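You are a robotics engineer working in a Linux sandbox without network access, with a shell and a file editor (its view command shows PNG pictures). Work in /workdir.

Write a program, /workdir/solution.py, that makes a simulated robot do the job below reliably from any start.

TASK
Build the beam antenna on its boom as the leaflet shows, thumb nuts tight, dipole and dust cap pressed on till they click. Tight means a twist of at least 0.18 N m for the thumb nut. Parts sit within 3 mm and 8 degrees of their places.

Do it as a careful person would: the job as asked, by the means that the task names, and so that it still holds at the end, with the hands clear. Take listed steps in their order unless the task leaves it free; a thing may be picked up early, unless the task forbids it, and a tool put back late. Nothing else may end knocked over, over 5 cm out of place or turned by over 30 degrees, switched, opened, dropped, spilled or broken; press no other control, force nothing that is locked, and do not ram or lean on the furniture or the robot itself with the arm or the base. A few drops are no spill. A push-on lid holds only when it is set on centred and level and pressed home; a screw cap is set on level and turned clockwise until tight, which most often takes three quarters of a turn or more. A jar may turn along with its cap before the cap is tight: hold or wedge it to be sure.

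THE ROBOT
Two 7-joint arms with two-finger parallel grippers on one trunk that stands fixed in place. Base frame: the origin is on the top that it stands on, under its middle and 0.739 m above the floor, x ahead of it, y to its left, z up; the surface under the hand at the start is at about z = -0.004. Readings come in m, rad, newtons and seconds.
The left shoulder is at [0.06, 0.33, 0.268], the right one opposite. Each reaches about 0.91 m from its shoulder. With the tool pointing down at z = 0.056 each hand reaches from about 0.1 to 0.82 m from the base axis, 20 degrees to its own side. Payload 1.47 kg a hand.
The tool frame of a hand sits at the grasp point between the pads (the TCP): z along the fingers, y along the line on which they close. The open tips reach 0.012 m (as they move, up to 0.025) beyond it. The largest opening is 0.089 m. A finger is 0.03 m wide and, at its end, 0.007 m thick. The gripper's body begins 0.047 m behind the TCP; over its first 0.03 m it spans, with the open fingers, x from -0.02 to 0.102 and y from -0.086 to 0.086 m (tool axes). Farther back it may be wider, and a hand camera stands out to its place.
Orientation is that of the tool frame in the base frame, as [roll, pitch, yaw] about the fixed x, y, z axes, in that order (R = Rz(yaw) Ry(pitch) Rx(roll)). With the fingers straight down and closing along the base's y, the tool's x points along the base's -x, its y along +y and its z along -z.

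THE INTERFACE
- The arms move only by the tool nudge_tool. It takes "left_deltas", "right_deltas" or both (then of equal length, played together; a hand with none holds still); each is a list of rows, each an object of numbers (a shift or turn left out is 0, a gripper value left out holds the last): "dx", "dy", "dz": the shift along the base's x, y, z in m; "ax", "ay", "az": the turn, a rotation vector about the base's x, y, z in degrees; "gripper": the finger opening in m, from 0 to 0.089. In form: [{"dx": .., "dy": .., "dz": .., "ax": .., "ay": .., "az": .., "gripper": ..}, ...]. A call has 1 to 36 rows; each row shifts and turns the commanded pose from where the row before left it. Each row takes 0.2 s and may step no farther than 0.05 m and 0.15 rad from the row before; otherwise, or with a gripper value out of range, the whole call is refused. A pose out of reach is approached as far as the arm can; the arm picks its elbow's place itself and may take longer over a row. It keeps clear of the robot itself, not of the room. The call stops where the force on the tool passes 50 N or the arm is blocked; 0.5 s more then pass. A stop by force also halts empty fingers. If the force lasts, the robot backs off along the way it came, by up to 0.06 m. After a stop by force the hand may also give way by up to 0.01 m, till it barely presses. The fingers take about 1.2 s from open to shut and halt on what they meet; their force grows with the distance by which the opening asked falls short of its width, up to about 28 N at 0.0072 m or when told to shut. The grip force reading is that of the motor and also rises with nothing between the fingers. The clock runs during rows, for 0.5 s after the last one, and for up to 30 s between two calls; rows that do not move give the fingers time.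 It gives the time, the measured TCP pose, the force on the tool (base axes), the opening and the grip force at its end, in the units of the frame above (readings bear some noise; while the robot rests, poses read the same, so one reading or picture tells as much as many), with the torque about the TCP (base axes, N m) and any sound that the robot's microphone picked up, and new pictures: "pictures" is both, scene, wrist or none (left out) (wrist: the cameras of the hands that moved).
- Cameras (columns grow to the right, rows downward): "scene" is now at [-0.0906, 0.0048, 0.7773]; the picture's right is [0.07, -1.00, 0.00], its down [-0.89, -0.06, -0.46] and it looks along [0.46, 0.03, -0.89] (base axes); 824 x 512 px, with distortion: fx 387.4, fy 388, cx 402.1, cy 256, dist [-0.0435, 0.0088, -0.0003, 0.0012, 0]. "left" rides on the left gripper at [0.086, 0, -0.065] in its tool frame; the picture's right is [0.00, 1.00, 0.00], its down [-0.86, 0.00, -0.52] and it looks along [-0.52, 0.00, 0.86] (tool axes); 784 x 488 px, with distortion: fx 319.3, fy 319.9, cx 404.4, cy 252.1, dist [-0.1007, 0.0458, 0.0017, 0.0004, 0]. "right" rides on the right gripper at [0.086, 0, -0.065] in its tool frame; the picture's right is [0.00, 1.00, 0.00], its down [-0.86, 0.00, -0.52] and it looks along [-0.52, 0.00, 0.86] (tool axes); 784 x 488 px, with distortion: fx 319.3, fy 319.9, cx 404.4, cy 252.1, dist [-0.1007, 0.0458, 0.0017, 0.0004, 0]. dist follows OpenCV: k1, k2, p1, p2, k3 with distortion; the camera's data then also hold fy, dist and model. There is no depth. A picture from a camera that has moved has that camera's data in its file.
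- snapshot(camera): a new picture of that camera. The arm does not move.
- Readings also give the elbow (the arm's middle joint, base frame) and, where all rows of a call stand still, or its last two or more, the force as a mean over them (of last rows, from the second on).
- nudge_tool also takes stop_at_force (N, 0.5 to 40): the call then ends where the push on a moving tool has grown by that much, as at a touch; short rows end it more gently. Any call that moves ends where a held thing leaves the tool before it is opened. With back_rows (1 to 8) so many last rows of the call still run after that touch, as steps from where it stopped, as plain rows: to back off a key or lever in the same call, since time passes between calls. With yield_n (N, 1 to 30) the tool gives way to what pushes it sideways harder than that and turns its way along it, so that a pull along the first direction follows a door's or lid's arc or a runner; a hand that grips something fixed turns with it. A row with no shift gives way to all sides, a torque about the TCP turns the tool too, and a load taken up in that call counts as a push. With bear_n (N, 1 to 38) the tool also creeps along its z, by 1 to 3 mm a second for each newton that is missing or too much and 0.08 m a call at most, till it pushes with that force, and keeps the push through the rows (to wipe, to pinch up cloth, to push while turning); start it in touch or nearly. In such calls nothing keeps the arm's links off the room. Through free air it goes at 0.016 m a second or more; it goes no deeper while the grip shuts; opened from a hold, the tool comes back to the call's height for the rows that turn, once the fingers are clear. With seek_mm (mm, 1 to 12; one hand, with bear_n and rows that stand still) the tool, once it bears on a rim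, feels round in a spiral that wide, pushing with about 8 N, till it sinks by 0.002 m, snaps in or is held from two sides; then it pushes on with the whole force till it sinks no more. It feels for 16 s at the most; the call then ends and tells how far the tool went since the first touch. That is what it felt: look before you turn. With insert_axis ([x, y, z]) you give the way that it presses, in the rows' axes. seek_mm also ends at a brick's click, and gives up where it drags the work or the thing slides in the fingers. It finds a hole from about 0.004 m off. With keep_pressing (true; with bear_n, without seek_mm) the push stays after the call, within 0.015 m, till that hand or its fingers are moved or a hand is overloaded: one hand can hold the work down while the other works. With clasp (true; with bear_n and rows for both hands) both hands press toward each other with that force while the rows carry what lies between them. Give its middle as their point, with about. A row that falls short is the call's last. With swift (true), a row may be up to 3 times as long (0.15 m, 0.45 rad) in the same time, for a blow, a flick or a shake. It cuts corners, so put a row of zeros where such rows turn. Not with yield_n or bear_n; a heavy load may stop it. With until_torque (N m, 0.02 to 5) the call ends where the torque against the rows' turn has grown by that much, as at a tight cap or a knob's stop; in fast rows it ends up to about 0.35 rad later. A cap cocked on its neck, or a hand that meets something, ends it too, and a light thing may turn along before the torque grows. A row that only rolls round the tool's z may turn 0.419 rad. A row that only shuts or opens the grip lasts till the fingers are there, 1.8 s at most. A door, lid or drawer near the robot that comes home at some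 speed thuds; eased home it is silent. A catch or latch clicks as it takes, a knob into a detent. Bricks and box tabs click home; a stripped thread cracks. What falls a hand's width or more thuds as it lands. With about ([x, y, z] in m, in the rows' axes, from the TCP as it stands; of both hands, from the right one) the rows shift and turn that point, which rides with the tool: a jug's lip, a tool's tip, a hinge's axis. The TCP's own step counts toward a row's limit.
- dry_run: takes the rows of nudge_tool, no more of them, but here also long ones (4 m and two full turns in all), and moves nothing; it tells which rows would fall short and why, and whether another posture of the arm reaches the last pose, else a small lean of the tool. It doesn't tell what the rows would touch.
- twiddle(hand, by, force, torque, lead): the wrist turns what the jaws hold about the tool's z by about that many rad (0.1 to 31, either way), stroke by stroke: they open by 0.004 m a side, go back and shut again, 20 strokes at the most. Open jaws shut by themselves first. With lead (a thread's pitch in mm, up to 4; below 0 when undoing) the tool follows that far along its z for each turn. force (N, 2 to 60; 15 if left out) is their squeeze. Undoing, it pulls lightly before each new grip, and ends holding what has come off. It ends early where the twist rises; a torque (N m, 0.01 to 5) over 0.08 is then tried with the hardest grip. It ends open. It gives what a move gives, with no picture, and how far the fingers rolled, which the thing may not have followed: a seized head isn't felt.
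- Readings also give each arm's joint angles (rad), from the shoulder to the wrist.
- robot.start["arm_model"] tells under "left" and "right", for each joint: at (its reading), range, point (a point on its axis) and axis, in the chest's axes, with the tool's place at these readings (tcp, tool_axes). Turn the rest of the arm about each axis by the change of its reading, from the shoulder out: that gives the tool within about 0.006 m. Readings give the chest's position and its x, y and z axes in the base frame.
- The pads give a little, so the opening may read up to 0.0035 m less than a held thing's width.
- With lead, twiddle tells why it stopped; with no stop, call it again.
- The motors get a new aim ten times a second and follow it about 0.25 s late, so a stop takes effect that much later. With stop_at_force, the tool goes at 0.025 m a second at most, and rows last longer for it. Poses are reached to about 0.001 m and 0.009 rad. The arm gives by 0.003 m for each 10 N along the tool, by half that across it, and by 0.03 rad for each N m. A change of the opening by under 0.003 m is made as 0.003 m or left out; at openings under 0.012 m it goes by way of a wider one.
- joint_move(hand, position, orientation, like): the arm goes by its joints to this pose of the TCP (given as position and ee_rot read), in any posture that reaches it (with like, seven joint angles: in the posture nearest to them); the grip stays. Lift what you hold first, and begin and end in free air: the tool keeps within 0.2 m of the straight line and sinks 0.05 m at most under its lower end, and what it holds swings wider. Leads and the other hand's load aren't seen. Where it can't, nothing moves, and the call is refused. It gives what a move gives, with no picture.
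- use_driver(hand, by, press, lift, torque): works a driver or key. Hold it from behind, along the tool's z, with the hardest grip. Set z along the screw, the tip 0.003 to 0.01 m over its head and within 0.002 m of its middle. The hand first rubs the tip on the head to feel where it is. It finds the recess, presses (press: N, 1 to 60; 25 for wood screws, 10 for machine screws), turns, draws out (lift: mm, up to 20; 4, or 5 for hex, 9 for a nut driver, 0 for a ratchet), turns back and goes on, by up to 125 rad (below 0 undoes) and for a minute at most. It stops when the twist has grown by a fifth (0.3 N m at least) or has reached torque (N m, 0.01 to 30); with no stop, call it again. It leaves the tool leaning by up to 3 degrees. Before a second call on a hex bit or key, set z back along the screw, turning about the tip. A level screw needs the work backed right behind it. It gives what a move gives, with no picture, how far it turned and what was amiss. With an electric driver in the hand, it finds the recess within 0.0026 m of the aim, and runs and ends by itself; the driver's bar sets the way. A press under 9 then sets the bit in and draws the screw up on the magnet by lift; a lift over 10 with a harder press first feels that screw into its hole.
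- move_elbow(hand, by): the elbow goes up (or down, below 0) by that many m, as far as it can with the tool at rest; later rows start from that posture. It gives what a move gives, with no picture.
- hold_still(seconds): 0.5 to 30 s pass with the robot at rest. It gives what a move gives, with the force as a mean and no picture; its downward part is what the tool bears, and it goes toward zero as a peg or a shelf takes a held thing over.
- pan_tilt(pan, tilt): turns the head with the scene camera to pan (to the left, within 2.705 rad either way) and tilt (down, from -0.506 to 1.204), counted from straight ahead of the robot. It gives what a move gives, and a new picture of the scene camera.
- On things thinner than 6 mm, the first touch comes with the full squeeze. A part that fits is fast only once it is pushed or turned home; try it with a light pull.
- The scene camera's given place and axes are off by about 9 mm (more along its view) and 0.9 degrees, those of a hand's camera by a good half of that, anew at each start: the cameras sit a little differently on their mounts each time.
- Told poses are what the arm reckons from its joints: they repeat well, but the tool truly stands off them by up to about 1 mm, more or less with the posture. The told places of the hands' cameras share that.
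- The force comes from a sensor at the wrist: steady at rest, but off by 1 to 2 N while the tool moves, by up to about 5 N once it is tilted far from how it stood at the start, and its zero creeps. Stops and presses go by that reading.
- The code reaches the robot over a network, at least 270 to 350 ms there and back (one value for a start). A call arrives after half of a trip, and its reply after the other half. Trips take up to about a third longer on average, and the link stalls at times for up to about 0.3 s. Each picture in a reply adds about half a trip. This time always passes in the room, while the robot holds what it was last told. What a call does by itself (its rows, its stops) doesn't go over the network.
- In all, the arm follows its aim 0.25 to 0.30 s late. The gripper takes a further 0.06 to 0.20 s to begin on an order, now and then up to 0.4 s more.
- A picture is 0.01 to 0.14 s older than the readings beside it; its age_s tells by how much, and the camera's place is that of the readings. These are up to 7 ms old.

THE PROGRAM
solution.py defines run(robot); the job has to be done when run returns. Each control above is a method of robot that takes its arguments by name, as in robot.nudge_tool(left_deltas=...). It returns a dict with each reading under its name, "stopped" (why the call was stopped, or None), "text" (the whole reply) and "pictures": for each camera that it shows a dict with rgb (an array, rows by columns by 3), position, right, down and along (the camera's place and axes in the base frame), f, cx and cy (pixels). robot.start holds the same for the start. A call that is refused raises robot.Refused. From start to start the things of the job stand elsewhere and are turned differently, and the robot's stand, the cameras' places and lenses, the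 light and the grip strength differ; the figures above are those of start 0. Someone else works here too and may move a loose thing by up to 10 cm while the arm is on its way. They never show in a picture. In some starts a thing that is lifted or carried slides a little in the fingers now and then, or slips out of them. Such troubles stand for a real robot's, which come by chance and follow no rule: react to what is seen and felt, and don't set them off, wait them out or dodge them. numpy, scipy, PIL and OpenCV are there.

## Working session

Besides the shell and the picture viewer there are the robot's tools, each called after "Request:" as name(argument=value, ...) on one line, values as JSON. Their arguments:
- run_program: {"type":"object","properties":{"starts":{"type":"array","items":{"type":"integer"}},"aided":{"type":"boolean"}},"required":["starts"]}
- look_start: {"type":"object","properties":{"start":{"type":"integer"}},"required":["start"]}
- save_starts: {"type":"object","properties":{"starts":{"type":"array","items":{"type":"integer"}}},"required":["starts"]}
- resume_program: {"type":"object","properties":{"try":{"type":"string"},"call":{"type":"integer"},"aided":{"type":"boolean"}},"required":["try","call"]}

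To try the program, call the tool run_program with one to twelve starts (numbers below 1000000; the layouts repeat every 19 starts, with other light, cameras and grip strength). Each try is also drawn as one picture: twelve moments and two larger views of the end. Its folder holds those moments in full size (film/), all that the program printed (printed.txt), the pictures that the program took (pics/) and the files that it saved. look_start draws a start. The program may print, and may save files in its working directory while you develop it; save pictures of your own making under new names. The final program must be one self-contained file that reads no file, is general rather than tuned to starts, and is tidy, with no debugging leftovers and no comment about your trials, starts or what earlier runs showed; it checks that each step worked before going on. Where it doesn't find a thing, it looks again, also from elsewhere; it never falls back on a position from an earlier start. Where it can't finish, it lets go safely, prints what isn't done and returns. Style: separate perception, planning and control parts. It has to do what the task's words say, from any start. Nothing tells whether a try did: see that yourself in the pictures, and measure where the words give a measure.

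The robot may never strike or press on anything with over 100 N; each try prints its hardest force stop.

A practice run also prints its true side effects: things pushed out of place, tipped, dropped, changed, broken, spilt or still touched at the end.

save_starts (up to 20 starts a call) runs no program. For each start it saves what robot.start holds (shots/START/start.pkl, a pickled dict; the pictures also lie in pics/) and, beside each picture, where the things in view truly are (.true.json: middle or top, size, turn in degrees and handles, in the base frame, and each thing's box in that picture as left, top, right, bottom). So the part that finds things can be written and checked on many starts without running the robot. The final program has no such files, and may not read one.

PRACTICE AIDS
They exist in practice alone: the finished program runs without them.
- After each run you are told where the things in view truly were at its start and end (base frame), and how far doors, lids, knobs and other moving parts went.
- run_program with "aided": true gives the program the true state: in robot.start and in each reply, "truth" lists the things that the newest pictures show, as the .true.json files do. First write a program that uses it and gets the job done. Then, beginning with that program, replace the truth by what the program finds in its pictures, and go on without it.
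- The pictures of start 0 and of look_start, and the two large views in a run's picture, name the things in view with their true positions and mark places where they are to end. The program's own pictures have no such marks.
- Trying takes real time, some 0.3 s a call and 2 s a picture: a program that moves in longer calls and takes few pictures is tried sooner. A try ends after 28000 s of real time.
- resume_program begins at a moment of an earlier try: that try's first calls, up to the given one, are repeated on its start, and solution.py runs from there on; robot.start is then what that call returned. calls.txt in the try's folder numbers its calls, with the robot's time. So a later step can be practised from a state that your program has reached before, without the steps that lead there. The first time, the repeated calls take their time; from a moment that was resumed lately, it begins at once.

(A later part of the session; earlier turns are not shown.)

```bash
cd /workdir; ls runs | tail -20; ls dev; wc -l src/*.py; cat src/d_find.py
```

```text
032_start203
032_start204
032_start205
032_start206
032_start207
032_start208
032_start209
032_start210
032_start211
033_start201
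033_start202
033_start209
034_start201
036_start201
037_start201
038_start201
039_start201
040_start201
041_start201
042_start201
ba.py
base0.py
build.sh
calls.py
debug.py
dims.py
e1.py
e28.py
e28b.py
e29.py
ed.py
final_032.txt
hooks.py
inhand.py
k0.py
kin0.py
lastpics.py
lib.py
mk_tops.py
mk_tops2.py
mont.py
mounts.pkl
odd.sh
ortho.py
pushsim.py
replay.py
seehand.py
slides.pkl
slides0.pkl
slides1.pkl
somepics.py
t.py
t1.py
t10.py
t2.py
t3.py
t4.py
t5.py
t6.py
t7.py
t8.py
t9.py
t_201.py
t_201b.py
t_201c.py
t_64.py
t_64b.py
t_all.py
t_cap.py
t_cover.py
t_dark.py
t_dev.py
t_dev2.py
t_dev3.py
t_drops.py
t_drops2.py
t_dur.py
t_guard.py
t_hand.py
t_loop.py
t_meet.py
t_moved.py
t_off.py
t_park.py
t_pl.py
t_plug.py
t_push.py
t_push2.py
t_put.py
t_re.py
t_re2.py
t_re3.py
t_ref.py
t_ref2.py
t_ref3.py
t_ref4.py
t_side.py
t_slide.py
t_slide2.py
t_slide3.py
t_slide4.py
t_tops.py
t_tops0.py
t_ways.py
tops
tops.py
tr.sh
x1.py
x2.py
x3.py
x_201.py
x_201r.py
x_201s.py
x_drag.py
x_flip.py
x_guard.py
x_shove.py
x_side.py
x_thread.py
x_tumble.py
    96 src/a_head.py
   222 src/b_shapes.py
    40 src/b_skinds.py
   201 src/c_view.py
   211 src/d_find.py
    35 src/d_scene.py
   116 src/e_arm.py
   520 src/f_plan.py
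    41 src/f_seats.py
   217 src/g_control.py
   740 src/h_job.py
  2439 total


def brush(size):
    return cv2.getStructuringElement(cv2.MORPH_ELLIPSE, (size, size))


def ring(radius):
    return cv2.circle(np.zeros((2 * radius + 1,) * 2, np.uint8), (radius, radius), radius, 1)


class TopView:
    """A view redrawn from straight above, with only what lies in the open."""

    CELL = 1.5 * MM

    def __init__(self, view, bench):
        self.view, self.level = view, bench.level
        self.frame = bench.frame @ pose([bench.X_RANGE[0], bench.Y_RANGE[0], 12 * MM])
        x, y = np.meshgrid(*[np.arange(0, high - low, self.CELL) for low, high in (bench.X_RANGE, bench.Y_RANGE)])
        points = apply(self.frame, np.stack([x, y, 0 * x], -1))
        pixels = view.project(points)
        steep = unit(view.eye - points)[..., 2] > 0.42
        furniture, dark, foot = [view.sample(pixels, mask) > 0 for mask in bench.masks(view)]
        self.open = view.shows(pixels) & steep & ~furniture
        self.bare, self.foot = self.open & ~dark, self.open & foot
        colours = view.sample(pixels)
        self.relative = colours / self._usual(colours[self.bare])
        grey = self.relative.mean(-1)
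        ground = cv2.medianBlur(np.where(self.bare, np.clip(100 * grey, 60, 255), 100).astype(np.uint8), 55) / 100
        self.shade = grey / np.where(self.foot, self._usual(grey[self.foot]), ground)
        self.coloured = self.relative.max(-1) > 1.45 * self.relative.min(-1) + 0.08

    @staticmethod
    def _usual(values):
        return np.maximum(np.median(values, 0), 0.01) if len(values) else 1.0

    def mask(self, colour, darker_than=0.72):
        """Which cells have a part's colour, taken against the bench's own."""
        r, g, b = np.moveaxis(self.relative, -1, 0)
        if colour == "black":
            return (self.shade < darker_than) & ~self.coloured & (self.bare | self.foot)
        if colour == "white":
            return (self.shade > 1.25) & ~self.coloured & (g > 1.05)
        if colour == "brass":
            around = cv2.erode(self.shade, ring(5))
            glinting = (around > 1.15) & (around > self.shade + 0.3) & (cv2.erode(g, ring(5)) > 1.1)
            return (((g > 1.3 * b) & (r > 0.95 * g) & (r < 1.5 * g) & (r > 0.8) & (b > 0.22 * r))
                    | (cv2.dilate(glinting.astype(np.uint8), brush(15)) > 0))
        if colour == "orange":
            return (r > 1.6 * g) & (g > 1.2 * b) & (r > 0.6)
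        if colour == "red":
            return (r > 2.6 * g) & (g < 1.5 * b + 0.08) & (r > 0.5)
        if colour == "gold":
            return (g > 2.2 * b) & (r > g) & (r < 1.8 * g) & (r > 0.8)
        if colour == "green":
            return (g > 1.6 * r) & (g > 1.3 * b) & (g > 0.4)
        return (b > 1.8 * r) & (b > 1.3 * g) & (b > 0.5)

    def sees(self, point):
        """Whether a part at this place would show."""
        cell = apply(inverse(self.frame), self.view.on_level(self.view.project(point), self.frame[2, 3]))
        cells = cell[:2] / self.CELL + np.array([[(0, 0), (9, 0), (-9, 0), (0, 9), (0, -9)]])
        return self.view.sample(cells, self.bare.astype(np.uint8)).all()

    def spots(self, kind):
        """Patches that may be such a part: a level pose with y along the patch, and how well it suits, up to 1."""
        shades = (0.72, 0.64, 0.57, 0.5, 0.44) if kind.colour == "black" else (None,)
        patches = [patch for shade in shades for patch in self._patches(kind, self.mask(kind.colour, shade))]
        found = []
        for place, suits in sorted(patches, key=lambda patch: -patch[1]):
            if all(length(place[:3, 3] - better[:3, 3]) > 0.018 for better, _ in found):
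                found.append((place, suits))
        return found

    def _patches(self, kind, mask):
        mask = (mask & self.open).astype(np.uint8)
        slim = kind in ELEMENTS or kind is NUTS
        if kind is DIPOLES:
            plug = cv2.dilate((self.mask("brass") & self.open).astype(np.uint8), brush(9))
            mask |= plug & cv2.morphologyEx(mask, cv2.MORPH_CLOSE, brush(21))
        else:
            mask = cv2.morphologyEx(mask, cv2.MORPH_CLOSE, brush(13 if kind is CAPS else 7))
        solid = cv2.morphologyEx(mask, cv2.MORPH_OPEN, brush(3 if slim else 9))
        size = np.sort(np.ptp(kind.shape.pieces[0], axis=0))
        usual = 1.25 * size[1] * size[2] / self.CELL ** 2
        _, _, stats, middles = cv2.connectedComponentsWithStats(solid)
        for share, middle in zip(stats[1:, cv2.CC_STAT_AREA] / usual, middles[1:]):
            if not 0.2 < share < 3:
                continue
            angle, suits = self._longest_line(mask, middle) if kind.long else (0, self._plain_around(middle))
            suits = suits ** 3 * min(1.0, 1.5 * share, 1.7 / share) ** 2
            if kind.colour == "black":
                suits *= self._sharp_around(middle)
            if middle[0] > mask.shape[1] - 0.07 / self.CELL:
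                suits *= 0.2
            if suits > 0.03:
                place = self.frame @ pose([*middle * self.CELL, 0], turn((angle - np.pi / 2) * Z))
                height = self.level + (24 if kind.long else 10) * MM
                place[:3, 3] = self.view.on_level(self.view.project(place[:3, 3]), height)
                yield place, suits

    def _sharp_around(self, middle):
        """How surely a dark patch has a sharp rim on all sides, which a shadow has not."""
        cells = middle + rod(np.zeros(3), Z, 1)[:24, None, :2] * np.arange(24)[:, None]
        light = np.log(self.view.sample(cells, self.relative).mean(-1) + 0.05)
        shown = np.minimum.accumulate(self.view.sample(cells, self.open.astype(np.uint8)), 1)
        inside = np.percentile(light[:, 2:6], 70)
        rise = np.minimum(light[:, 8:] - light[:, 5:-3], 0.6 * (light[:, 8:] - inside)) * shown[:, 8:]
        sharp = np.clip((rise.max(1) - 0.07) / 0.12, 0.3 * (1 - shown[:, 14]), 1)
        return np.interp(sharp.mean(), (0.45, 0.9), (0, 1)) ** 2

    def _plain_around(self, middle):
        cells = middle + rod(np.zeros(3), Z, 0.025 / self.CELL)[None, :24, :2]
        return 1 - 0.6 * min(1.0, 2 * self.view.sample(cells, (self.coloured & self.open).astype(np.float32)).mean())

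    def _longest_line(self, mask, middle):
        angles = np.arange(0, np.pi, 2 * DEG)
        steps = np.arange(-0.07, 0.07, self.CELL) / self.CELL
        lines = middle + steps[:, None] * np.c_[np.cos(angles), np.sin(angles)][:, None]
        filled = self.view.sample(lines, cv2.dilate(mask, brush(13)).astype(np.float32)).mean(1)
        smooth = sum((9 - abs(k)) * np.roll(filled, k) for k in range(-8, 9))
        return angles[smooth.argmax()], filled.max()


def meeting_point(views, points, near):
    """Where the lines of sight to the points come closest to each other."""
    normal, push = 0.003 * np.eye(3), 0.003 * near
    for view, point in zip(views, points):
        sight = unit(point - view.eye)
        across = np.eye(3) - np.outer(sight, sight)
        normal, push = normal + across, push + across @ point
    return np.linalg.solve(normal, push)


def identify(views, kind, spot, bench):
    """The pose of the part near a spot, whichever way it lies, and how well the views bear it out."""
    def evidence(place):
        adrift = abs(bench.height_over(apply(place, kind.shape.corners)).min())
        edges = (edge_votes(views, kind.shape, place) - np.interp(adrift / MM, (1.5, 3.5), (0.4, 0.5))).sum()
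        return edges + sum(plug_votes(view, place) for view in views if kind is DIPOLES)

    place = max((fit_resting(views, kind, spot, rest) for rest in kind.rests), key=evidence)
    if kind in ELEMENTS and place[2, 2] < 0:
        place = place @ pose(axes=turn(np.pi * Y))
    return place, support(views, kind.shape, place)


def plug_votes(view, place):
    """How clearly brass shows where a dipole in this pose has its plug; below zero where it should but does not."""
    points = np.mgrid[-5:6:2.5, -9:10:3, -18:-11:3].reshape(3, -1).T * MM
    in_sight = DIPOLE.crossings(apply(inverse(place), view.eye), points).argmin(1) == DIPOLE.materials.index("brass")
    pixels = view.project(apply(place, points))
    white = view.sample(view.project(apply(place, [[15 * MM * Y, -15 * MM * Y]])))[0].max(0)
    _, green, blue = ((view.sample(pixels[None])[0] + 5) / (white + 5)).T
    votes = np.clip((green / blue - 1.08) / 0.12, 0, 1) * (green > 0.45) - 0.15
    return np.clip(votes[in_sight & view.shows(pixels)].sum(), -10, 20)


def fit_resting(views, kind, spot, rest):
    """The best pose of a part near a spot, if it lies in about this way."""
    upright = abs(rest[2, 2]) > 0.999
    if kind.long or (upright and not kind.spins):
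        angles = [0]
    else:
        angles = range(0, 180 if upright else 360, 30 if kind.spins else 45)
    slides = range(-36, 37, 9) if kind in ELEMENTS else (0,)
    tried = []
    for angle, slide, rise in itertools.product(angles, slides, (0, 4, -4) if len(angles) * len(slides) < 7 else (0,)):
        guess = spot @ pose(np.array([0, slide, rise]) * MM, turn(angle * DEG * Z) @ rest)
        tried.append(fit_pose(views, kind.shape, guess, leeway(6, (1, 1, 15), guess[:3, :3].T), (12, 9, 6, 4)))
    tried.sort(key=lambda place: -support(views, kind.shape, place))
    place, _ = best_fit(views, kind.shape, tried[:3], leeway(4, 8), (7, 5, 4, 3, 3, 2, 2))
    jogs = [shifted(place, 2.5 * MM * d) for d in (0 * Z, Z, -Z, X, -X, Y, -Y)]
    place, _ = best_fit(views, kind.shape, jogs, leeway(3, 5), (4, 3, 3, 2, 2))
    return refine(views, kind.shape, place)


def refine(views, shape, place):
    """A last fit of a lying part, which is taken to lie flat unless the views clearly say otherwise."""
    free, merit = best_fit(views, shape, [place], leeway(2, 4), (4, 3, 2, 2))
    flat = levelled(free)
    slight = (length(step_between(free, flat)[3:]) < 10 * DEG
              or length(apply(free, shape.corners) - apply(flat, shape.corners)).max() < 3 * MM)
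    flat, flat_merit = best_fit(views, shape, [flat], leeway(2, (0.02, 0.02, 4), flat[:3, :3].T), (3, 2, 2))
    return flat if flat_merit > merit - (0.15 if slight else 0) else free


def best_fit(views, shape, guesses, stiffness, reaches):
    """Of the fits from several guesses the one that the views bear out best, and how well."""
    places = [fit_pose(views, shape, guess, stiffness, reaches) for guess in guesses]
    merits = [support(views, shape, place) for place in places]
    return places[np.argmax(merits)], max(merits)


def find_in_hand(view, shape, tool, held):
    """A part's pose between the jaws, and how well the view bears it out.

    One view hardly tells depth, so the part is taken to have slid straight down, if at all, unless that fits badly.
    """
    before = tool @ held
    place, merit = best_fit([view], shape, [before], leeway(0.1, 0.1), (3, 2, 2))
    sunk = [shifted(before, -depth * MM * Z) for depth in range(-2, 7, 2)]
    anywhere = [tool @ shifted(held, np.array([x, 0, z]) * MM) for x in range(-8, 9, 4) for z in (-3, 0, 3)]
    for guesses, stiffness, gain in ((sunk, leeway((0.1, 0.1, 3), 0.2, before[:3, :3].T), 0.05),
                                     (anywhere, leeway((3, 0.1, 3), (0.1, 5, 0.1), held[:3, :3].T), 0.2)):
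        slid, slid_merit = best_fit([view], shape, guesses, stiffness, (6, 5, 4, 3, 2, 2))
        if slid_merit > max(merit + gain, 0.28):
            place, merit = slid, slid_merit
        if merit > 0.6:
            break
    return inverse(tool) @ place, merit
```

```bash
cd /workdir; cat dev/replay.py; ls runs/041_start201 runs/041_start201/pics | head -60; grep -n "dipole" runs/041_start201/trace.txt | head -40
```

```text
# from replay import *; R=play('012_start3', stop=call_no, exp=None)  -> runs current src against logged replies
from lib import *
import lib
exec(open('/workdir/dev/debug.py').read().replace('exec(HOOKS)',open('/workdir/dev/hooks.py').read()),lib.__dict__)
from lib import *
def rundir(n): return sorted(glob.glob(f'/workdir/runs/{n}'+('' if '_start' in n else '*')))[0]
def load(n):
    f=open(rundir(n)+'/log.pkl','rb'); L=[]
    while True:
        try: L.append(pickle.load(f))
        except EOFError: return L
def withrgb(n,L,i):
    ids=sorted({int(os.path.basename(f).split('_')[0]) for f in glob.glob(rundir(n)+'/pics/*.png')}); k=sum(1 for l in L[:i] if not isinstance(l[2],str) and l[2]['pictures'])
    r=dict(L[i][2]); r['pictures']={c:dict(p,rgb=cv2.imread(f'{rundir(n)}/pics/{ids[k]:03d}_{c}.png')[...,::-1]) for c,p in r['pictures'].items()}; return r
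class Halt(BaseException): pass
class Replay:
    class Refused(Exception): pass
    def __init__(s,n,stop): s.n=n; s.L=load(n); s.i=0; s.stop=stop; s.start=withrgb(n,s.L,0)
    def __getattr__(s,name):
        def f(**a):
            s.i+=1
            if s.i>=len(s.L) or s.i>s.stop: raise Halt('end')
            if s.L[s.i][0]!=name: raise Halt(f'diverged at {s.i}: {name} vs {s.L[s.i][0]}')
            if isinstance(s.L[s.i][2],str): raise s.Refused(s.L[s.i][2])
            return withrgb(s.n,s.L,s.i)
        return f
def play(n,stop=10**9,exp=None,quiet=0):
    if exp: exec(open(f'/workdir/dev/{exp}.py').read(),lib.__dict__)
    R=Replay(n,stop); D.n=0; frames={}
    say0=lib.say; lib.say=lambda *a: say0(*a) if D.n>=quiet else None
    try: lib.run(R)
    except Halt as e:
        print('HALT',e); tb=e.__traceback__
        while tb: frames[tb.tb_frame.f_code.co_name]=dict(tb.tb_frame.f_locals); tb=tb.tb_next
    lib.say=say0
    return D.job,frames
def state(n,call=None):
    fs=sorted(glob.glob(rundir(n)+'/state*.pkl'),key=lambda f:int(f.split('state')[-1][:-4]))
    if call is not None: fs=[f for f in fs if int(f.split('state')[-1][:-4])<=call] or fs[:1]
    return lib._U(open(fs[-1],'rb')).load()
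class Shot:
    """hand view at snapshot call i, with tool pose, opening and truth"""
    def __init__(s,n,i,L=None):
        L=L or load(n); S=state(n,i); r=withrgb(n,L,i); s.side=side=list(r['pictures'])[0]
        H=S[2 if side=='left' else 3]; s.boom=H['boom']; s.view=View(r['pictures'][side],H['mount']); s.truth=r.get('truth',[])
        j=i
        while isinstance(L[j][2],str) or side+'_position' not in L[j][2]: j-=1
        q=L[j][2]; s.tool=pose(q[side+'_position'],Rotation.from_euler('xyz',q[side+'_ee_rot']).as_matrix()); s.opening=q[side+'_opening']
        s.view.blocked=s.view.silhouette([c*MM for c,_ in finger_pieces(s.opening)],s.tool,4)
    def true(s,name):
        x=min([x for x in s.truth if x['name'].endswith(name)],key=lambda x:length(x['centre']-s.tool[:3,3])); return pose(x['centre'],turn(x['yaw']*DEG*Z)),x['tilt']
def recs(n):
    f=open(rundir(n)+'/rec.pkl','rb'); R=[]
    while True:
        try: R.append(lib._U(f).load())
        except EOFError: return R
def tpose(x): return pose(x['centre'],turn(x['yaw']*DEG*Z)@turn((np.pi if x['tilt']>170 else 0)*X))
def at(n,call):
    L=load(n); st=max(int(f.split('state')[-1][:-4]) for f in glob.glob(rundir(n)+'/state*.pkl') if int(f.split('state')[-1][:-4])<=call)
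    R=Replay(n,10**9); R.i=call
    for l in L[1:call+1]:
        if not isinstance(l[2],str): R.start.update({k:v for k,v in l[2].items() if k!='pictures'})
    return revive(R,os.path.basename(rundir(n)),st)
def why(P,q):
    m,r,l=P.arm.balls(q[None],P.on_tool); O=P.bench.obstacles()
    g=np.array([box_distance([o],m[0])-r-8*MM*(l<7)+9*(l<3) for o in O]); i,k=np.unravel_index(g.argmin(),g.shape); return 'obst %d %s ball %d link %d gap %.1f'%(i,O[i][0][:3,3].round(2),k,l[k],g.min()/MM)
def pic(n,i,sc=0.6):
    L=load(n)
    while L[i][0]!='snapshot': i-=1
    im=np.ascontiguousarray(list(withrgb(n,L,i)['pictures'].values())[0]['rgb']); im=cv2.resize(im,None,fx=sc,fy=sc,interpolation=cv2.INTER_AREA)
    return cv2.putText(im,f'{n[4:]}:{i}',(3,14),0,.45,(255,255,0))
runs/041_start201:
calls.txt
film
film.png
log.pkl
pics
printed.txt
rec.pkl
solution.py
state233.pkl
state272.pkl
state318.pkl
state361.pkl
state408.pkl
state473.pkl
state539.pkl
state57.pkl
state598.pkl
state657.pkl
state96.pkl
trace.txt

runs/041_start201/pics:
1000_left.json
1000_left.png
1005_left.json
1005_left.png
1009_left.json
1009_left.png
1013_left.json
1013_left.png
1017_left.json
1017_left.png
1020_left.json
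1020_left.png
1023_left.json
1023_left.png
1026_left.json
1026_left.png
1029_left.json
1029_left.png
1034_left.json
1034_left.png
1038_left.json
1038_left.png
1042_left.json
1042_left.png
1046_right.json
1046_right.png
1049_right.json
1049_right.png
1052_right.json
1052_right.png
1056_left.json
1056_left.png
1059_left.json
1059_left.png
1063_left.json
1063_left.png
1067_left.json
118:657 2026 ## build dipole 106 mm from the red end
119:667 2042 EMPTY dipole [280.9 -14.8 18.0 | 0.0 -0.0 -137.7]
120:677 2058 identify dipole [530.6 -254.0 26.5 | 174.7 -60.7 7.5] 0.16 err [  95.6 -470.     1.5] yaw -61.0 tilt 0
121:681 2070 identify dipole [538.8 -265.3 1.6 | -14.6 -46.3 -136.9] 0.09 err [ 103.8 -481.3  -23.4] yaw -61.0 tilt 0
122:688 2085 identify dipole [540.5 -260.7 19.3 | -7.9 42.4 -2.6] 0.17 err [ 105.5 -476.7   -5.7] yaw -61.0 tilt 0
123:692 2094 EMPTY dipole [547.2 -239.0 18.0 | 0.0 -0.0 -125.7]
124:714 2130 EMPTY dipole [660.8 -249.5 18.0 | -0.0 -0.0 -89.7]
125:722 2157 identify dipole [-5.7 -331.1 25.3 | 4.3 -43.8 -27.7] 0.16 err [-440.7 -547.1    0.3] yaw -61.0 tilt 0
126:725 2166 identify dipole [-8.9 -327.0 27.1 | -2.1 -25.7 -132.7] 0.26 err [-443.9 -543.     2.1] yaw -61.0 tilt 0
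127:728 2174 identify dipole [-8.5 -328.5 30.6 | 0.1 41.9 -92.2] 0.25 err [-443.5 -544.5    5.6] yaw -61.0 tilt 0
128:733 2187 identify dipole [-8.9 -319.8 41.8 | -1.4 39.4 -48.5] 0.16 err [-443.9 -535.8   16.8] yaw -61.0 tilt 0
129:739 2202 identify dipole [-13.0 -319.1 17.2 | -2.2 45.4 -33.1] 0.10 err [-448.  -535.1   -7.8] yaw -61.0 tilt 0
130:739 2202 EMPTY dipole [-12.8 -334.9 18.0 | -0.0 -0.0 -33.7]
131:747 2222 EMPTY dipole [128.7 -623.5 18.0 | 0.0 -0.0 -149.7]
132:765 2252 identify dipole [-11.7 322.6 28.3 | 1.4 -46.0 -35.5] 0.26 err [-446.7  106.6    3.3] yaw -61.0 tilt 0
133:769 2263 identify dipole [-16.6 310.6 38.9 | 174.0 52.0 20.5] 0.20 err [-451.6   94.6   13.9] yaw -61.0 tilt 0
134:774 2277 identify dipole [-7.2 313.1 28.6 | 14.7 90.0 -141.2] 0.11 err [-442.2   97.1    3.6] yaw -61.0 tilt 0
135:778 2288 identify dipole [-9.2 321.4 24.0 | 5.2 47.4 -129.8] 0.17 err [-444.2  105.4   -1. ] yaw -61.0 tilt 0
136:782 2296 identify dipole [-12.0 313.5 21.0 | -44.3 -90.0 -78.3] 0.14 err [-447.    97.5   -4. ] yaw -61.0 tilt 0
137:782 2296 EMPTY dipole [-19.6 325.6 18.3 | 0.0 -0.0 -133.7]
138:789 2311 EMPTY dipole [331.8 259.1 18.0 | -0.0 -0.0 -93.7]
139:795 2319 identify dipole [33.6 289.8 1.0 | -176.2 49.8 57.1] 0.24 err [-401.4   73.8  -24. ] yaw -61.0 tilt 0
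140:806 2341 identify dipole [-6.4 310.0 34.7 | 107.3 90.0 -48.3] 0.13 err [-441.4   94.     9.7] yaw -61.0 tilt 0
141:810 2352 identify dipole [-2.4 309.2 28.2 | 4.4 39.2 -135.2] 0.20 err [-437.4   93.2    3.2] yaw -61.0 tilt 0
142:810 2352 EMPTY dipole [123.5 261.9 18.0 | -0.0 0.0 -3.7]
143:820 2372 EMPTY dipole [663.6 -35.3 18.0 | -0.0 0.0 -11.7]
144:841 2411 identify dipole [261.2 436.4 2.2 | -1.2 22.5 -87.3] 0.14 err [-173.8  220.4  -22.8] yaw -61.0 tilt 0
145:844 2419 identify dipole [290.4 438.8 53.0 | -1.4 -38.0 -87.3] 0.12 err [-144.6  222.8   28. ] yaw -61.0 tilt 0
146:847 2426 identify dipole [292.1 438.6 2.3 | 145.0 -90.0 120.3] 0.13 err [-142.9  222.6  -22.7] yaw -61.0 tilt 0
147:853 2440 identify dipole [276.7 435.2 2.6 | 16.8 79.5 -76.2] 0.14 err [-158.3  219.2  -22.4] yaw -61.0 tilt 0
148:853 2440 EMPTY dipole [270.7 435.1 18.0 | -0.0 -0.0 -93.7]
149:876 2483 identify dipole [20.8 304.8 -6.6 | -179.7 52.5 45.9] 0.24 err [-414.2   88.8  -31.6] yaw -61.0 tilt 0
150:879 2489 identify dipole [33.8 291.3 -0.2 | 178.4 42.1 59.0] 0.23 err [-401.2   75.3  -25.2] yaw -61.0 tilt 0
151:882 2496 identify dipole [53.3 271.6 13.9 | 153.6 77.8 74.4] 0.19 err [-381.7   55.6  -11.1] yaw -61.0 tilt 0
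152:891 2520 EMPTY dipole [15.3 274.0 18.0 | 0.0 -0.0 -131.7]
153:898 2533 identify dipole [438.8 440.6 6.5 | 158.0 90.0 151.5] 0.11 err [  3.8 224.6 -18.5] yaw -61.0 tilt 0
154:901 2542 identify dipole [429.7 446.3 11.3 | 174.6 51.4 93.8] 0.13 err [ -5.3 230.3 -13.7] yaw -61.0 tilt 0
155:904 2548 identify dipole [431.6 441.8 6.2 | 173.0 42.2 164.0] 0.20 err [ -3.4 225.8 -18.8] yaw -61.0 tilt 0
156:910 2564 identify dipole [421.8 448.4 7.6 | 176.4 47.0 86.3] 0.10 err [-13.2 232.4 -17.4] yaw -61.0 tilt 0
157:910 2564 EMPTY dipole [431.7 442.4 18.0 | -0.0 -0.0 -79.7]
```

```bash
cd /workdir; cat src/h_job.py | sed -n 1,380p
```

```text
# ======================================================================
# The job
# ======================================================================

class Scout:
    """Takes the cameras where they are needed, and keeps the bench's record."""

    def __init__(self, link, hands):
        self.link, self.hands = link, hands
        self.bench = None
        self.head_mount = np.eye(4)

    def head_view(self, picture):
        view = View(picture, self.head_mount)
        for hand in self.hands:
            view.cover(*hand.balls())
        return view

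    def head_views(self):
        for pan in (0, -0.5, 0.5):
            self.link.call("pan_tilt", pan=pan, tilt=1.08)
            self.link.call("hold_still", seconds=0.5)
            yield self.head_view(self.link.picture("scene"))

    def set_up(self):
        """Finds the boom and the furniture, measures the hand cameras' mounts, and surveys the bench."""
        for view in itertools.chain([self.head_view(self.link.readings["pictures"]["scene"])], self.head_views()):
            boom = find_boom(view)
            if boom is not None:
                break
        else:
            raise Trouble("the boom was not found")
        self.bench = Bench(levelled(boom), [hand.arm.shoulder for hand in self.hands])
        self._find_furniture(view)
        for hand in self.hands:
            hand.bench = self.bench
        for hand in self.hands:
            hand.other.park()
            self._calibrate(hand)
            self.bench.frame = self.bench.boom = hand.boom
            level_on_boom(view, hand.boom)
            self._find_furniture(view)
            self.sweep(hand)
        self.head_mount = inverse(view.told) @ view.pose

    def _find_furniture(self, view):
        boom = self.bench.boom
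        self.bench.leaflet = find_flat(view, LEAFLET, boom @ pose([-0.02, 0.24, 0]), (0.15, 0.15))
        self.bench.board = find_flat(view, BOARD, boom @ pose([0.33, 0.02, 0]), (0.12, 0.12))

    def _calibrate(self, hand):
        target = apply(self.bench.boom, 0.05 * Z)
        outward = heading(target - hand.arm.shoulder)
        views, tools = [], []
        for around, lean, distance in ((-135, 10, 0.24), (-60, 0, 0.22), (0, 25, 0.26), (60, 5, 0.2), (135, 15, 0.24),
                                       (90, 20, 0.3), (30, 10, 0.3), (-30, 10, 0.3), (-90, 20, 0.3)):
            postures = hand.planner().looks_from(target, hand.camera, outward + around * DEG, lean * DEG, distance)
            with contextlib.suppress(Trouble):
                hand.travel(postures)
                views.append(hand.view())
                tools.append(hand.pose)
            if len(views) >= 5:
                guess, _ = max((scan(view, BOOM, self.bench.boom, (0.03, 0.03), 3 * MM, 3 * DEG, DEG)
                                for view in views[-5:]), key=lambda found: found[1])
                hand.mount, hand.boom = calibrate(views, tools, hand.opening, guess)
                if support(views, BOOM, hand.boom) > 0.55:
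                    return
        raise Trouble(f"the {hand.side} camera does not show the boom clearly")

    def look(self, hand, postures):
        hand.travel(postures)
        top = TopView(hand.view(), self.bench)
        self.bench.note(top)
        return top

    def sweep(self, hand, targets=((0.08, -0.14), (0.12, 0.12), (0.4, 0.14), (0.4, -0.12))):
        """Looks over the hand's own half of the bench."""
        side = -np.sign(hand.arm.shoulder[1])
        for x, y in targets:
            with contextlib.suppress(Trouble):
                self.look(hand, hand.planner().overviews(apply(self.bench.frame, [side * x, y, 0]), hand.camera))

    def ready(self, hand):
        hand.other.park()
        if hand.kind is None and hand.opening < WIDE_OPEN - 4 * MM:
            hand.grip(WIDE_OPEN)

    def _searches(self):
        """Looks ever farther afield."""
        yield
        for view in self.head_views():
            self.bench.note(TopView(view, self.bench))
            yield
        near = (0.05, -0.12), (0.25, 0), (0.05, 0.1)
        far = (0.42, 0.22), (0.45, -0.05), (0.45, -0.3), (0.15, -0.3)
        for targets in (near, far):
            for hand in self.hands:
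                self.ready(hand)
                self.sweep(hand, targets)
                yield

    def locate(self, kind):
        """Finds a loose part; gives the hand that is near it, its pose and that hand's views of it."""
        empty = []
        for round_, _ in enumerate(self._searches()):
            for _ in range(4):
                likely = [s for s in self.bench.loose if s.kind is kind and s.votes > 0.8 - 0.11 * round_
                          and not any(s.is_at(kind, place) for place in empty)]
                if not likely:
                    break
                spot = max(likely, key=lambda s: s.votes).place
                hand = min(self.hands, key=lambda h: length(h.arm.shoulder - spot[:3, 3]))
                found = self.examine(hand, kind, spot)
                if found:
                    self._note_rack(spot, found[1])
                    return hand, *found
                self.bench.loose = [s for s in self.bench.loose if not s.is_at(kind, spot)]
                empty.append(spot)
        raise Trouble(f"no loose {kind.name} was found")

    def _note_rack(self, spot, views):
        around = self.bench.frame @ pose([-0.35, 0, 0], turn(10 * DEG * Z))
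        if length(spot[:3, 3] - around[:3, 3]) < 0.3:
            rack, merit = find_rack(views, around)
            if merit > 0.28:
                self.bench.rack = rack

    def examine(self, hand, kind, spot):
        """The pose of the part near a spot, seen from two sides, and those views; None if there is none."""
        self.ready(hand)
        distances = (0.23, 0.28) if kind.long else (0.17, 0.21, 0.26)
        eyes, seen = [], []
        for _ in range(6):
            postures = hand.planner().looks(spot[:3, 3], 0.025, hand.camera, distances, eyes)
            if not postures or len(eyes) > len(seen) + 1:
                break
            top = self.look(hand, postures)
            eyes.append(top.view.eye)
            near = [(length(place[:2, 3] - spot[:2, 3]), suits, place) for place, suits in top.spots(kind)]
            far, suits, place = min(near, key=lambda n: n[0] - 0.1 * n[1], default=(np.inf, 0, None))
            if far > (0.15 if suits > 0.2 else 0.06):
                continue
            if far > (0.06 if kind.long else 0.025):
                eyes, seen = eyes[-1:] if far < 0.06 else [], []
            spot = place
            if far < 0.06:
                seen.append((top.view, spot[:3, 3]))
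            if len(seen) > 1:
                views, points = zip(*seen[-2:])
                middle = meeting_point(views, points, spot[:3, 3])
                place, merit = identify(views, kind, pose(middle, spot[:3, :3]), self.bench)
                least = min(support([view], kind.shape, place) for view in views)
                if merit > max(0.75 - 0.06 * len(seen), 0.48) and least > 0.3:
                    return place, list(views)
        return None

    def look_again(self, hand, kind, place, views):
        """The part's pose with one more view, which must not show that it has gone from where it lay."""
        views.append(hand.view(length(place[:3, 3] - (hand.pose @ hand.camera)[:3, 3])))
        if len(edge_votes(views[-1:], kind.shape, place)) < 25:
            return place
        if best_fit(views[-1:], kind.shape, [place], leeway(1, 1.5), (7, 5, 3, 2))[1] > 0.28:
            return refine(views, kind.shape, place)
        if hand.other.kind:
            return place
        self.bench.note(TopView(views[-1], self.bench))
        raise Trouble(f"the {kind.name} has been moved")

    def _boom_view(self, hand, view, mask_built):
        parts = [(seat.kind, hand.boom @ seat.place) for seat in self.bench.built if mask_built]
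        for kind, place in parts + ([(hand.kind, hand.part)] if hand.kind else []):
            view.blocked |= view.silhouette(kind.shape.pieces, place, 4)
        return view

    def boom_in(self, hand, view, seat):
        """The boom as this close view has it; None if it is no longer where it was."""
        boom, merit = follow_boom([self._boom_view(hand, view, True)], hand.boom, 0)
        shift = step_between(hand.boom @ seat.place, boom @ seat.place)[:3]
        return boom if merit > 0.35 and length(shift) < 2.5 * MM else None

    def find_boom_again(self, hand):
        views = []
        for _ in range(4):
            eyes = [view.eye for view in views]
            hand.travel(hand.planner().looks(apply(hand.boom, 0.13 * Z), 0.01, hand.camera, (0.24, 0.3), eyes))
            views.append(self._boom_view(hand, hand.view(), False))
            boom, merit = follow_boom(views[-3:], hand.boom, 0.12)
            if len(views) > 1 and merit > 0.4:
                hand.other.boom = boom @ inverse(hand.boom) @ hand.other.boom
                hand.boom = self.bench.boom = boom
                return
        raise Trouble("the boom was not found again")

    def on_seat(self, hand, seat):
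        """How far above its seat the part stands, seen from where the hand is; None if it does not show there."""
        place = hand.boom @ seat.place
        guesses = [shifted(place, height * Z) for height in np.arange(0, seat.rest + 3 * MM, 2 * MM)]
        stiffness = leeway((0.2, 0.2, 2), (0.3, 0.3, 2))
        found, merit = best_fit([hand.view()], seat.kind.shape, guesses, stiffness, (6, 4, 3, 2, 2))
        return found[2, 3] - place[2, 3] if merit > 0.3 else None

    def near_seat(self, hand, seat):
        """The pose of a part on or near its seat, seen from two sides, and those views; None if there is none."""
        self.ready(hand)
        place, views = hand.boom @ seat.place, []
        for _ in range(2):
            target = place[:3, 3] + 0.01 * Z
            hand.travel(hand.planner().looks(target, 0, hand.camera, (0.2, 0.25), [view.eye for view in views]))
            views.append(hand.view())
        guesses = [place @ pose(height * Z, turn(angle * DEG * Z))
                   for height in np.arange(0, seat.entry + MM, 4 * MM) for angle in (0, -6, 6, -15, 15)]
        found, merit = best_fit(views, seat.kind.shape, guesses, leeway((1, 1, 3), 4), (7, 5, 3, 2, 2))
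        return (found, views) if merit > 0.3 else None


class Handler:
    """Picks parts up, passes them from hand to hand and lays them down."""

    def __init__(self, scout):
        self.scout, self.bench = scout, scout.bench

    def fetch(self, kind, shunned=None):
        """Finds such a part and picks it up; gives the hand, which is the better placed one unless that is shunned."""
        hand, place, views = self.scout.locate(kind)
        self.bench.forget(kind, place)
        cost, other_cost = self._plan(hand, kind, place)[0], np.inf
        if cost > 2.5 or hand is shunned:
            other_cost = self._plan(hand.other, kind, place, hand.parked_balls())[0]
        hemmed_in = min(cost, other_cost) == np.inf or len(self.bench.failed_grips) > 2
        if hemmed_in or is_awkward(kind, min(cost, other_cost)):
            remedies = (self._slide_out, self._swing_boom)[::1 if hand.setbacks < 3 else -1]
            if any(remedy(hand, kind, place) for remedy in remedies):
                self.bench.failed_grips = []
                raise Trouble(f"the {kind.name} had to be brought into the open")
        if hemmed_in:
            self.bench.doubt_around(place)
        if other_cost + 5 * (hand.other is shunned) < cost + 5 * (hand is shunned) - 1:
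            hand = hand.other
            place, views = self.scout.examine(hand, kind, place) or (place, views)
        self.pick(hand, kind, place, views)
        return hand

    def _within_easy_reach(self, kind, place):
        return any(not is_awkward(kind, self._plan(hand, kind, place, hand.other.parked_balls())[0])
                   for hand in self.scout.hands)

    def _slide_out(self, near_hand, kind, place):
        """Slides a hemmed-in part to within easy reach, from behind or by its top; gives whether there is a way."""
        slides = [shift for shift in free_slides(kind, place, self.bench)
                  if self._within_easy_reach(kind, shifted(place, shift))]
        for on_top, hand, shift in itertools.product((False, True), (near_hand, near_hand.other), slides):
            plan = self._plan_shove(hand, kind, place, shift, on_top)
            if plan:
                self.bench.expect(kind, place)
                gone = self._shove(hand, *plan, shift, on_top)
                self.bench.forget(kind, place)
                self.bench.expect(kind, shifted(place, gone))
                return True
        return False

    def _swing_boom(self, hand, kind, place):
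        """Pushes an end of the boom a little aside, if the part lies under it; gives whether it has done so."""
        along, across, height = apply(inverse(hand.boom), place[:3, 3])
        as_it_stood = length(step_between(self.bench.frame, hand.boom)[3:]) < 3 * DEG
        if not (as_it_stood and 0.11 < abs(along) < 0.21 and abs(across) < 0.035 and height < 0.03):
            return False
        way = -np.sign(across) * hand.boom[:3, 1]
        beside = apply(hand.boom, [np.sign(along) * 0.194, 0, 0.053 + tip_reach(0)]) - 0.032 * way
        tools = [pose(beside, tool_axes(-Z, closing)) for closing in (way, -way)]
        planner = hand.planner(0, hand.other.parked_balls())
        for _, i, posture in planner.ranked(tools, [0, 0], MM):
            start = planner.backed_off(posture, 0.08 * Z, MM)
            if start is not None:
                self.bench.expect(kind, place)
                self._shove(hand, tools[i], start, 0.052 * way, force=18)
                self.scout.find_boom_again(hand)
                return True
        return False

    @staticmethod
    def _plan_shove(hand, kind, place, shift, on_top):
        """The tool's pose before it slides the part by the shift, and the posture to start from; or None."""
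        planner, room = hand.planner(0, hand.other.parked_balls()), 0.5 * MM
        tools, costs = shoving_poses(kind, place, unit(shift), on_top)
        for _, i, posture in planner.ranked(tools, costs, room)[:40]:
            back = -0.06 * tools[i][:3, 2]
            start, end = planner.backed_off(posture, back, room), planner.backed_off(posture, shift, room)
            if start is not None and end is not None and planner.backed_off(end, back, room) is not None:
                return tools[i], start
        return None

    @staticmethod
    def _shove(hand, tool, start, shift, on_top=False, force=5):
        """Pushes with the shut fingers from the tool's pose on, and comes back out; gives the way pushed."""
        hand.other.park()
        hand.grip(0)
        hand.travel([start])
        way_in = hand.offset(tool)[0]
        hand.approach(tool)
        if on_top:
            hand.touch_down(6 * MM)
        goal = shifted(hand.pose, shift)
        for _ in range(4):
            if not hand.move(goal, 3 * MM, stop_at_force=force)["stopped"]:
                break
        gone = -hand.offset(tool)[0]
        hand.shift(-3 * MM * unit(shift) * (not on_top))
        hand.shift(-way_in, 5 * MM, stop_at_force=8)
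        return gone

    @staticmethod
    def _plan(hand, kind, place, other_balls=None):
        """The cost of the best grip; and that grip, the opening before it and the posture to start from, or None."""
        options, found = grips(kind, -place[2, :3]), []
        for (spare, extra), width in itertools.product(((16, 0), (10, 1)), {grip.width for grip in options}):
            some = [grip for grip in options if grip.width == width]
            planner = hand.planner(width + spare * MM, other_balls)
            costs = [grip.cost + extra + hand.bench.distrust(place @ grip.tool) for grip in some]
            ranked = planner.ranked([place @ grip.tool for grip in some], costs, 1.2 * MM)
            found += [(cost, some[i], width + spare * MM, posture, planner) for cost, i, posture in ranked[:20]]
        for cost, grip, opening, posture, planner in sorted(found, key=lambda f: f[0]):
            start = planner.backed_off(posture, -0.05 * (place @ grip.tool)[:3, 2], 1.2 * MM)
            if start is not None:
                return cost, (grip, opening, start)
        return np.inf, None

    def pick(self, hand, kind, place, views):
        self.bench.forget(kind, place)
        try:
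            _, plan = self._plan(hand, kind, place)
            if plan is None:
                raise Trouble(f"no grip on the {kind.name} is in reach")
            above = self._take(hand, kind, place, views, *plan)
        except Trouble:
            self.bench.expect(kind, place)
            raise
        hand.shift(4 * MM * Z)
        aside = hand.planner().sidestep(hand.offset(above)[0])
        if aside.any():
            hand.shift(aside, 5 * MM, stop_at_force=6)
        hand.move(shifted(above, aside), 5 * MM, stop_at_force=8)
        self.inspect(hand)

    def _take(self, hand, kind, place, views, grip, opening, start):
        """Goes in from the start posture and shuts the jaws on the part; gives the pose that it came from."""
        self.bench.failed_grips.append(place @ grip.tool)
        hand.grip(opening)
        hand.travel([start])
        above = hand.pose
        try:
            place = self.scout.look_again(hand, kind, place, views)
            if hand.move(place @ grip.tool, 5 * MM, stop_at_force=4)["stopped"]:
                raise Trouble(f"the hand met something beside the {kind.name}")
            hand.settle(place @ grip.tool)
            if length(hand.offset(place @ grip.tool)[0]) > 3 * MM:
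                raise Trouble(f"the hand does not get to the {kind.name}")
            place = self.scout.look_again(hand, kind, place, views)
            if length(hand.offset(place @ grip.tool)[0]) > 1.5 * MM:
                hand.settle(place @ grip.tool)
            held = squared(inverse(hand.pose) @ place, grip)
            hand.grip(grip.width - 10 * MM)
            if abs(hand.opening - grip.width) > 2.5 * MM:
                hand.grip(opening)
                raise Trouble(f"the fingers missed the {kind.name}")
        except Trouble:
            hand.move(above)
            raise
        hand.kind, hand.held, hand.width = kind, held, grip.width
        self.bench.failed_grips = []
        return above

    @staticmethod
    def inspect(hand, least=0.0):
        """Finds how the part now sits in the hand, which has to show at least so clearly; gives the view."""
        view = hand.view()
        if hand.has_lost_part():
            raise Trouble(f"the {hand.kind.name} slipped out of the fingers")
        if not hand.holds_by_end():
```

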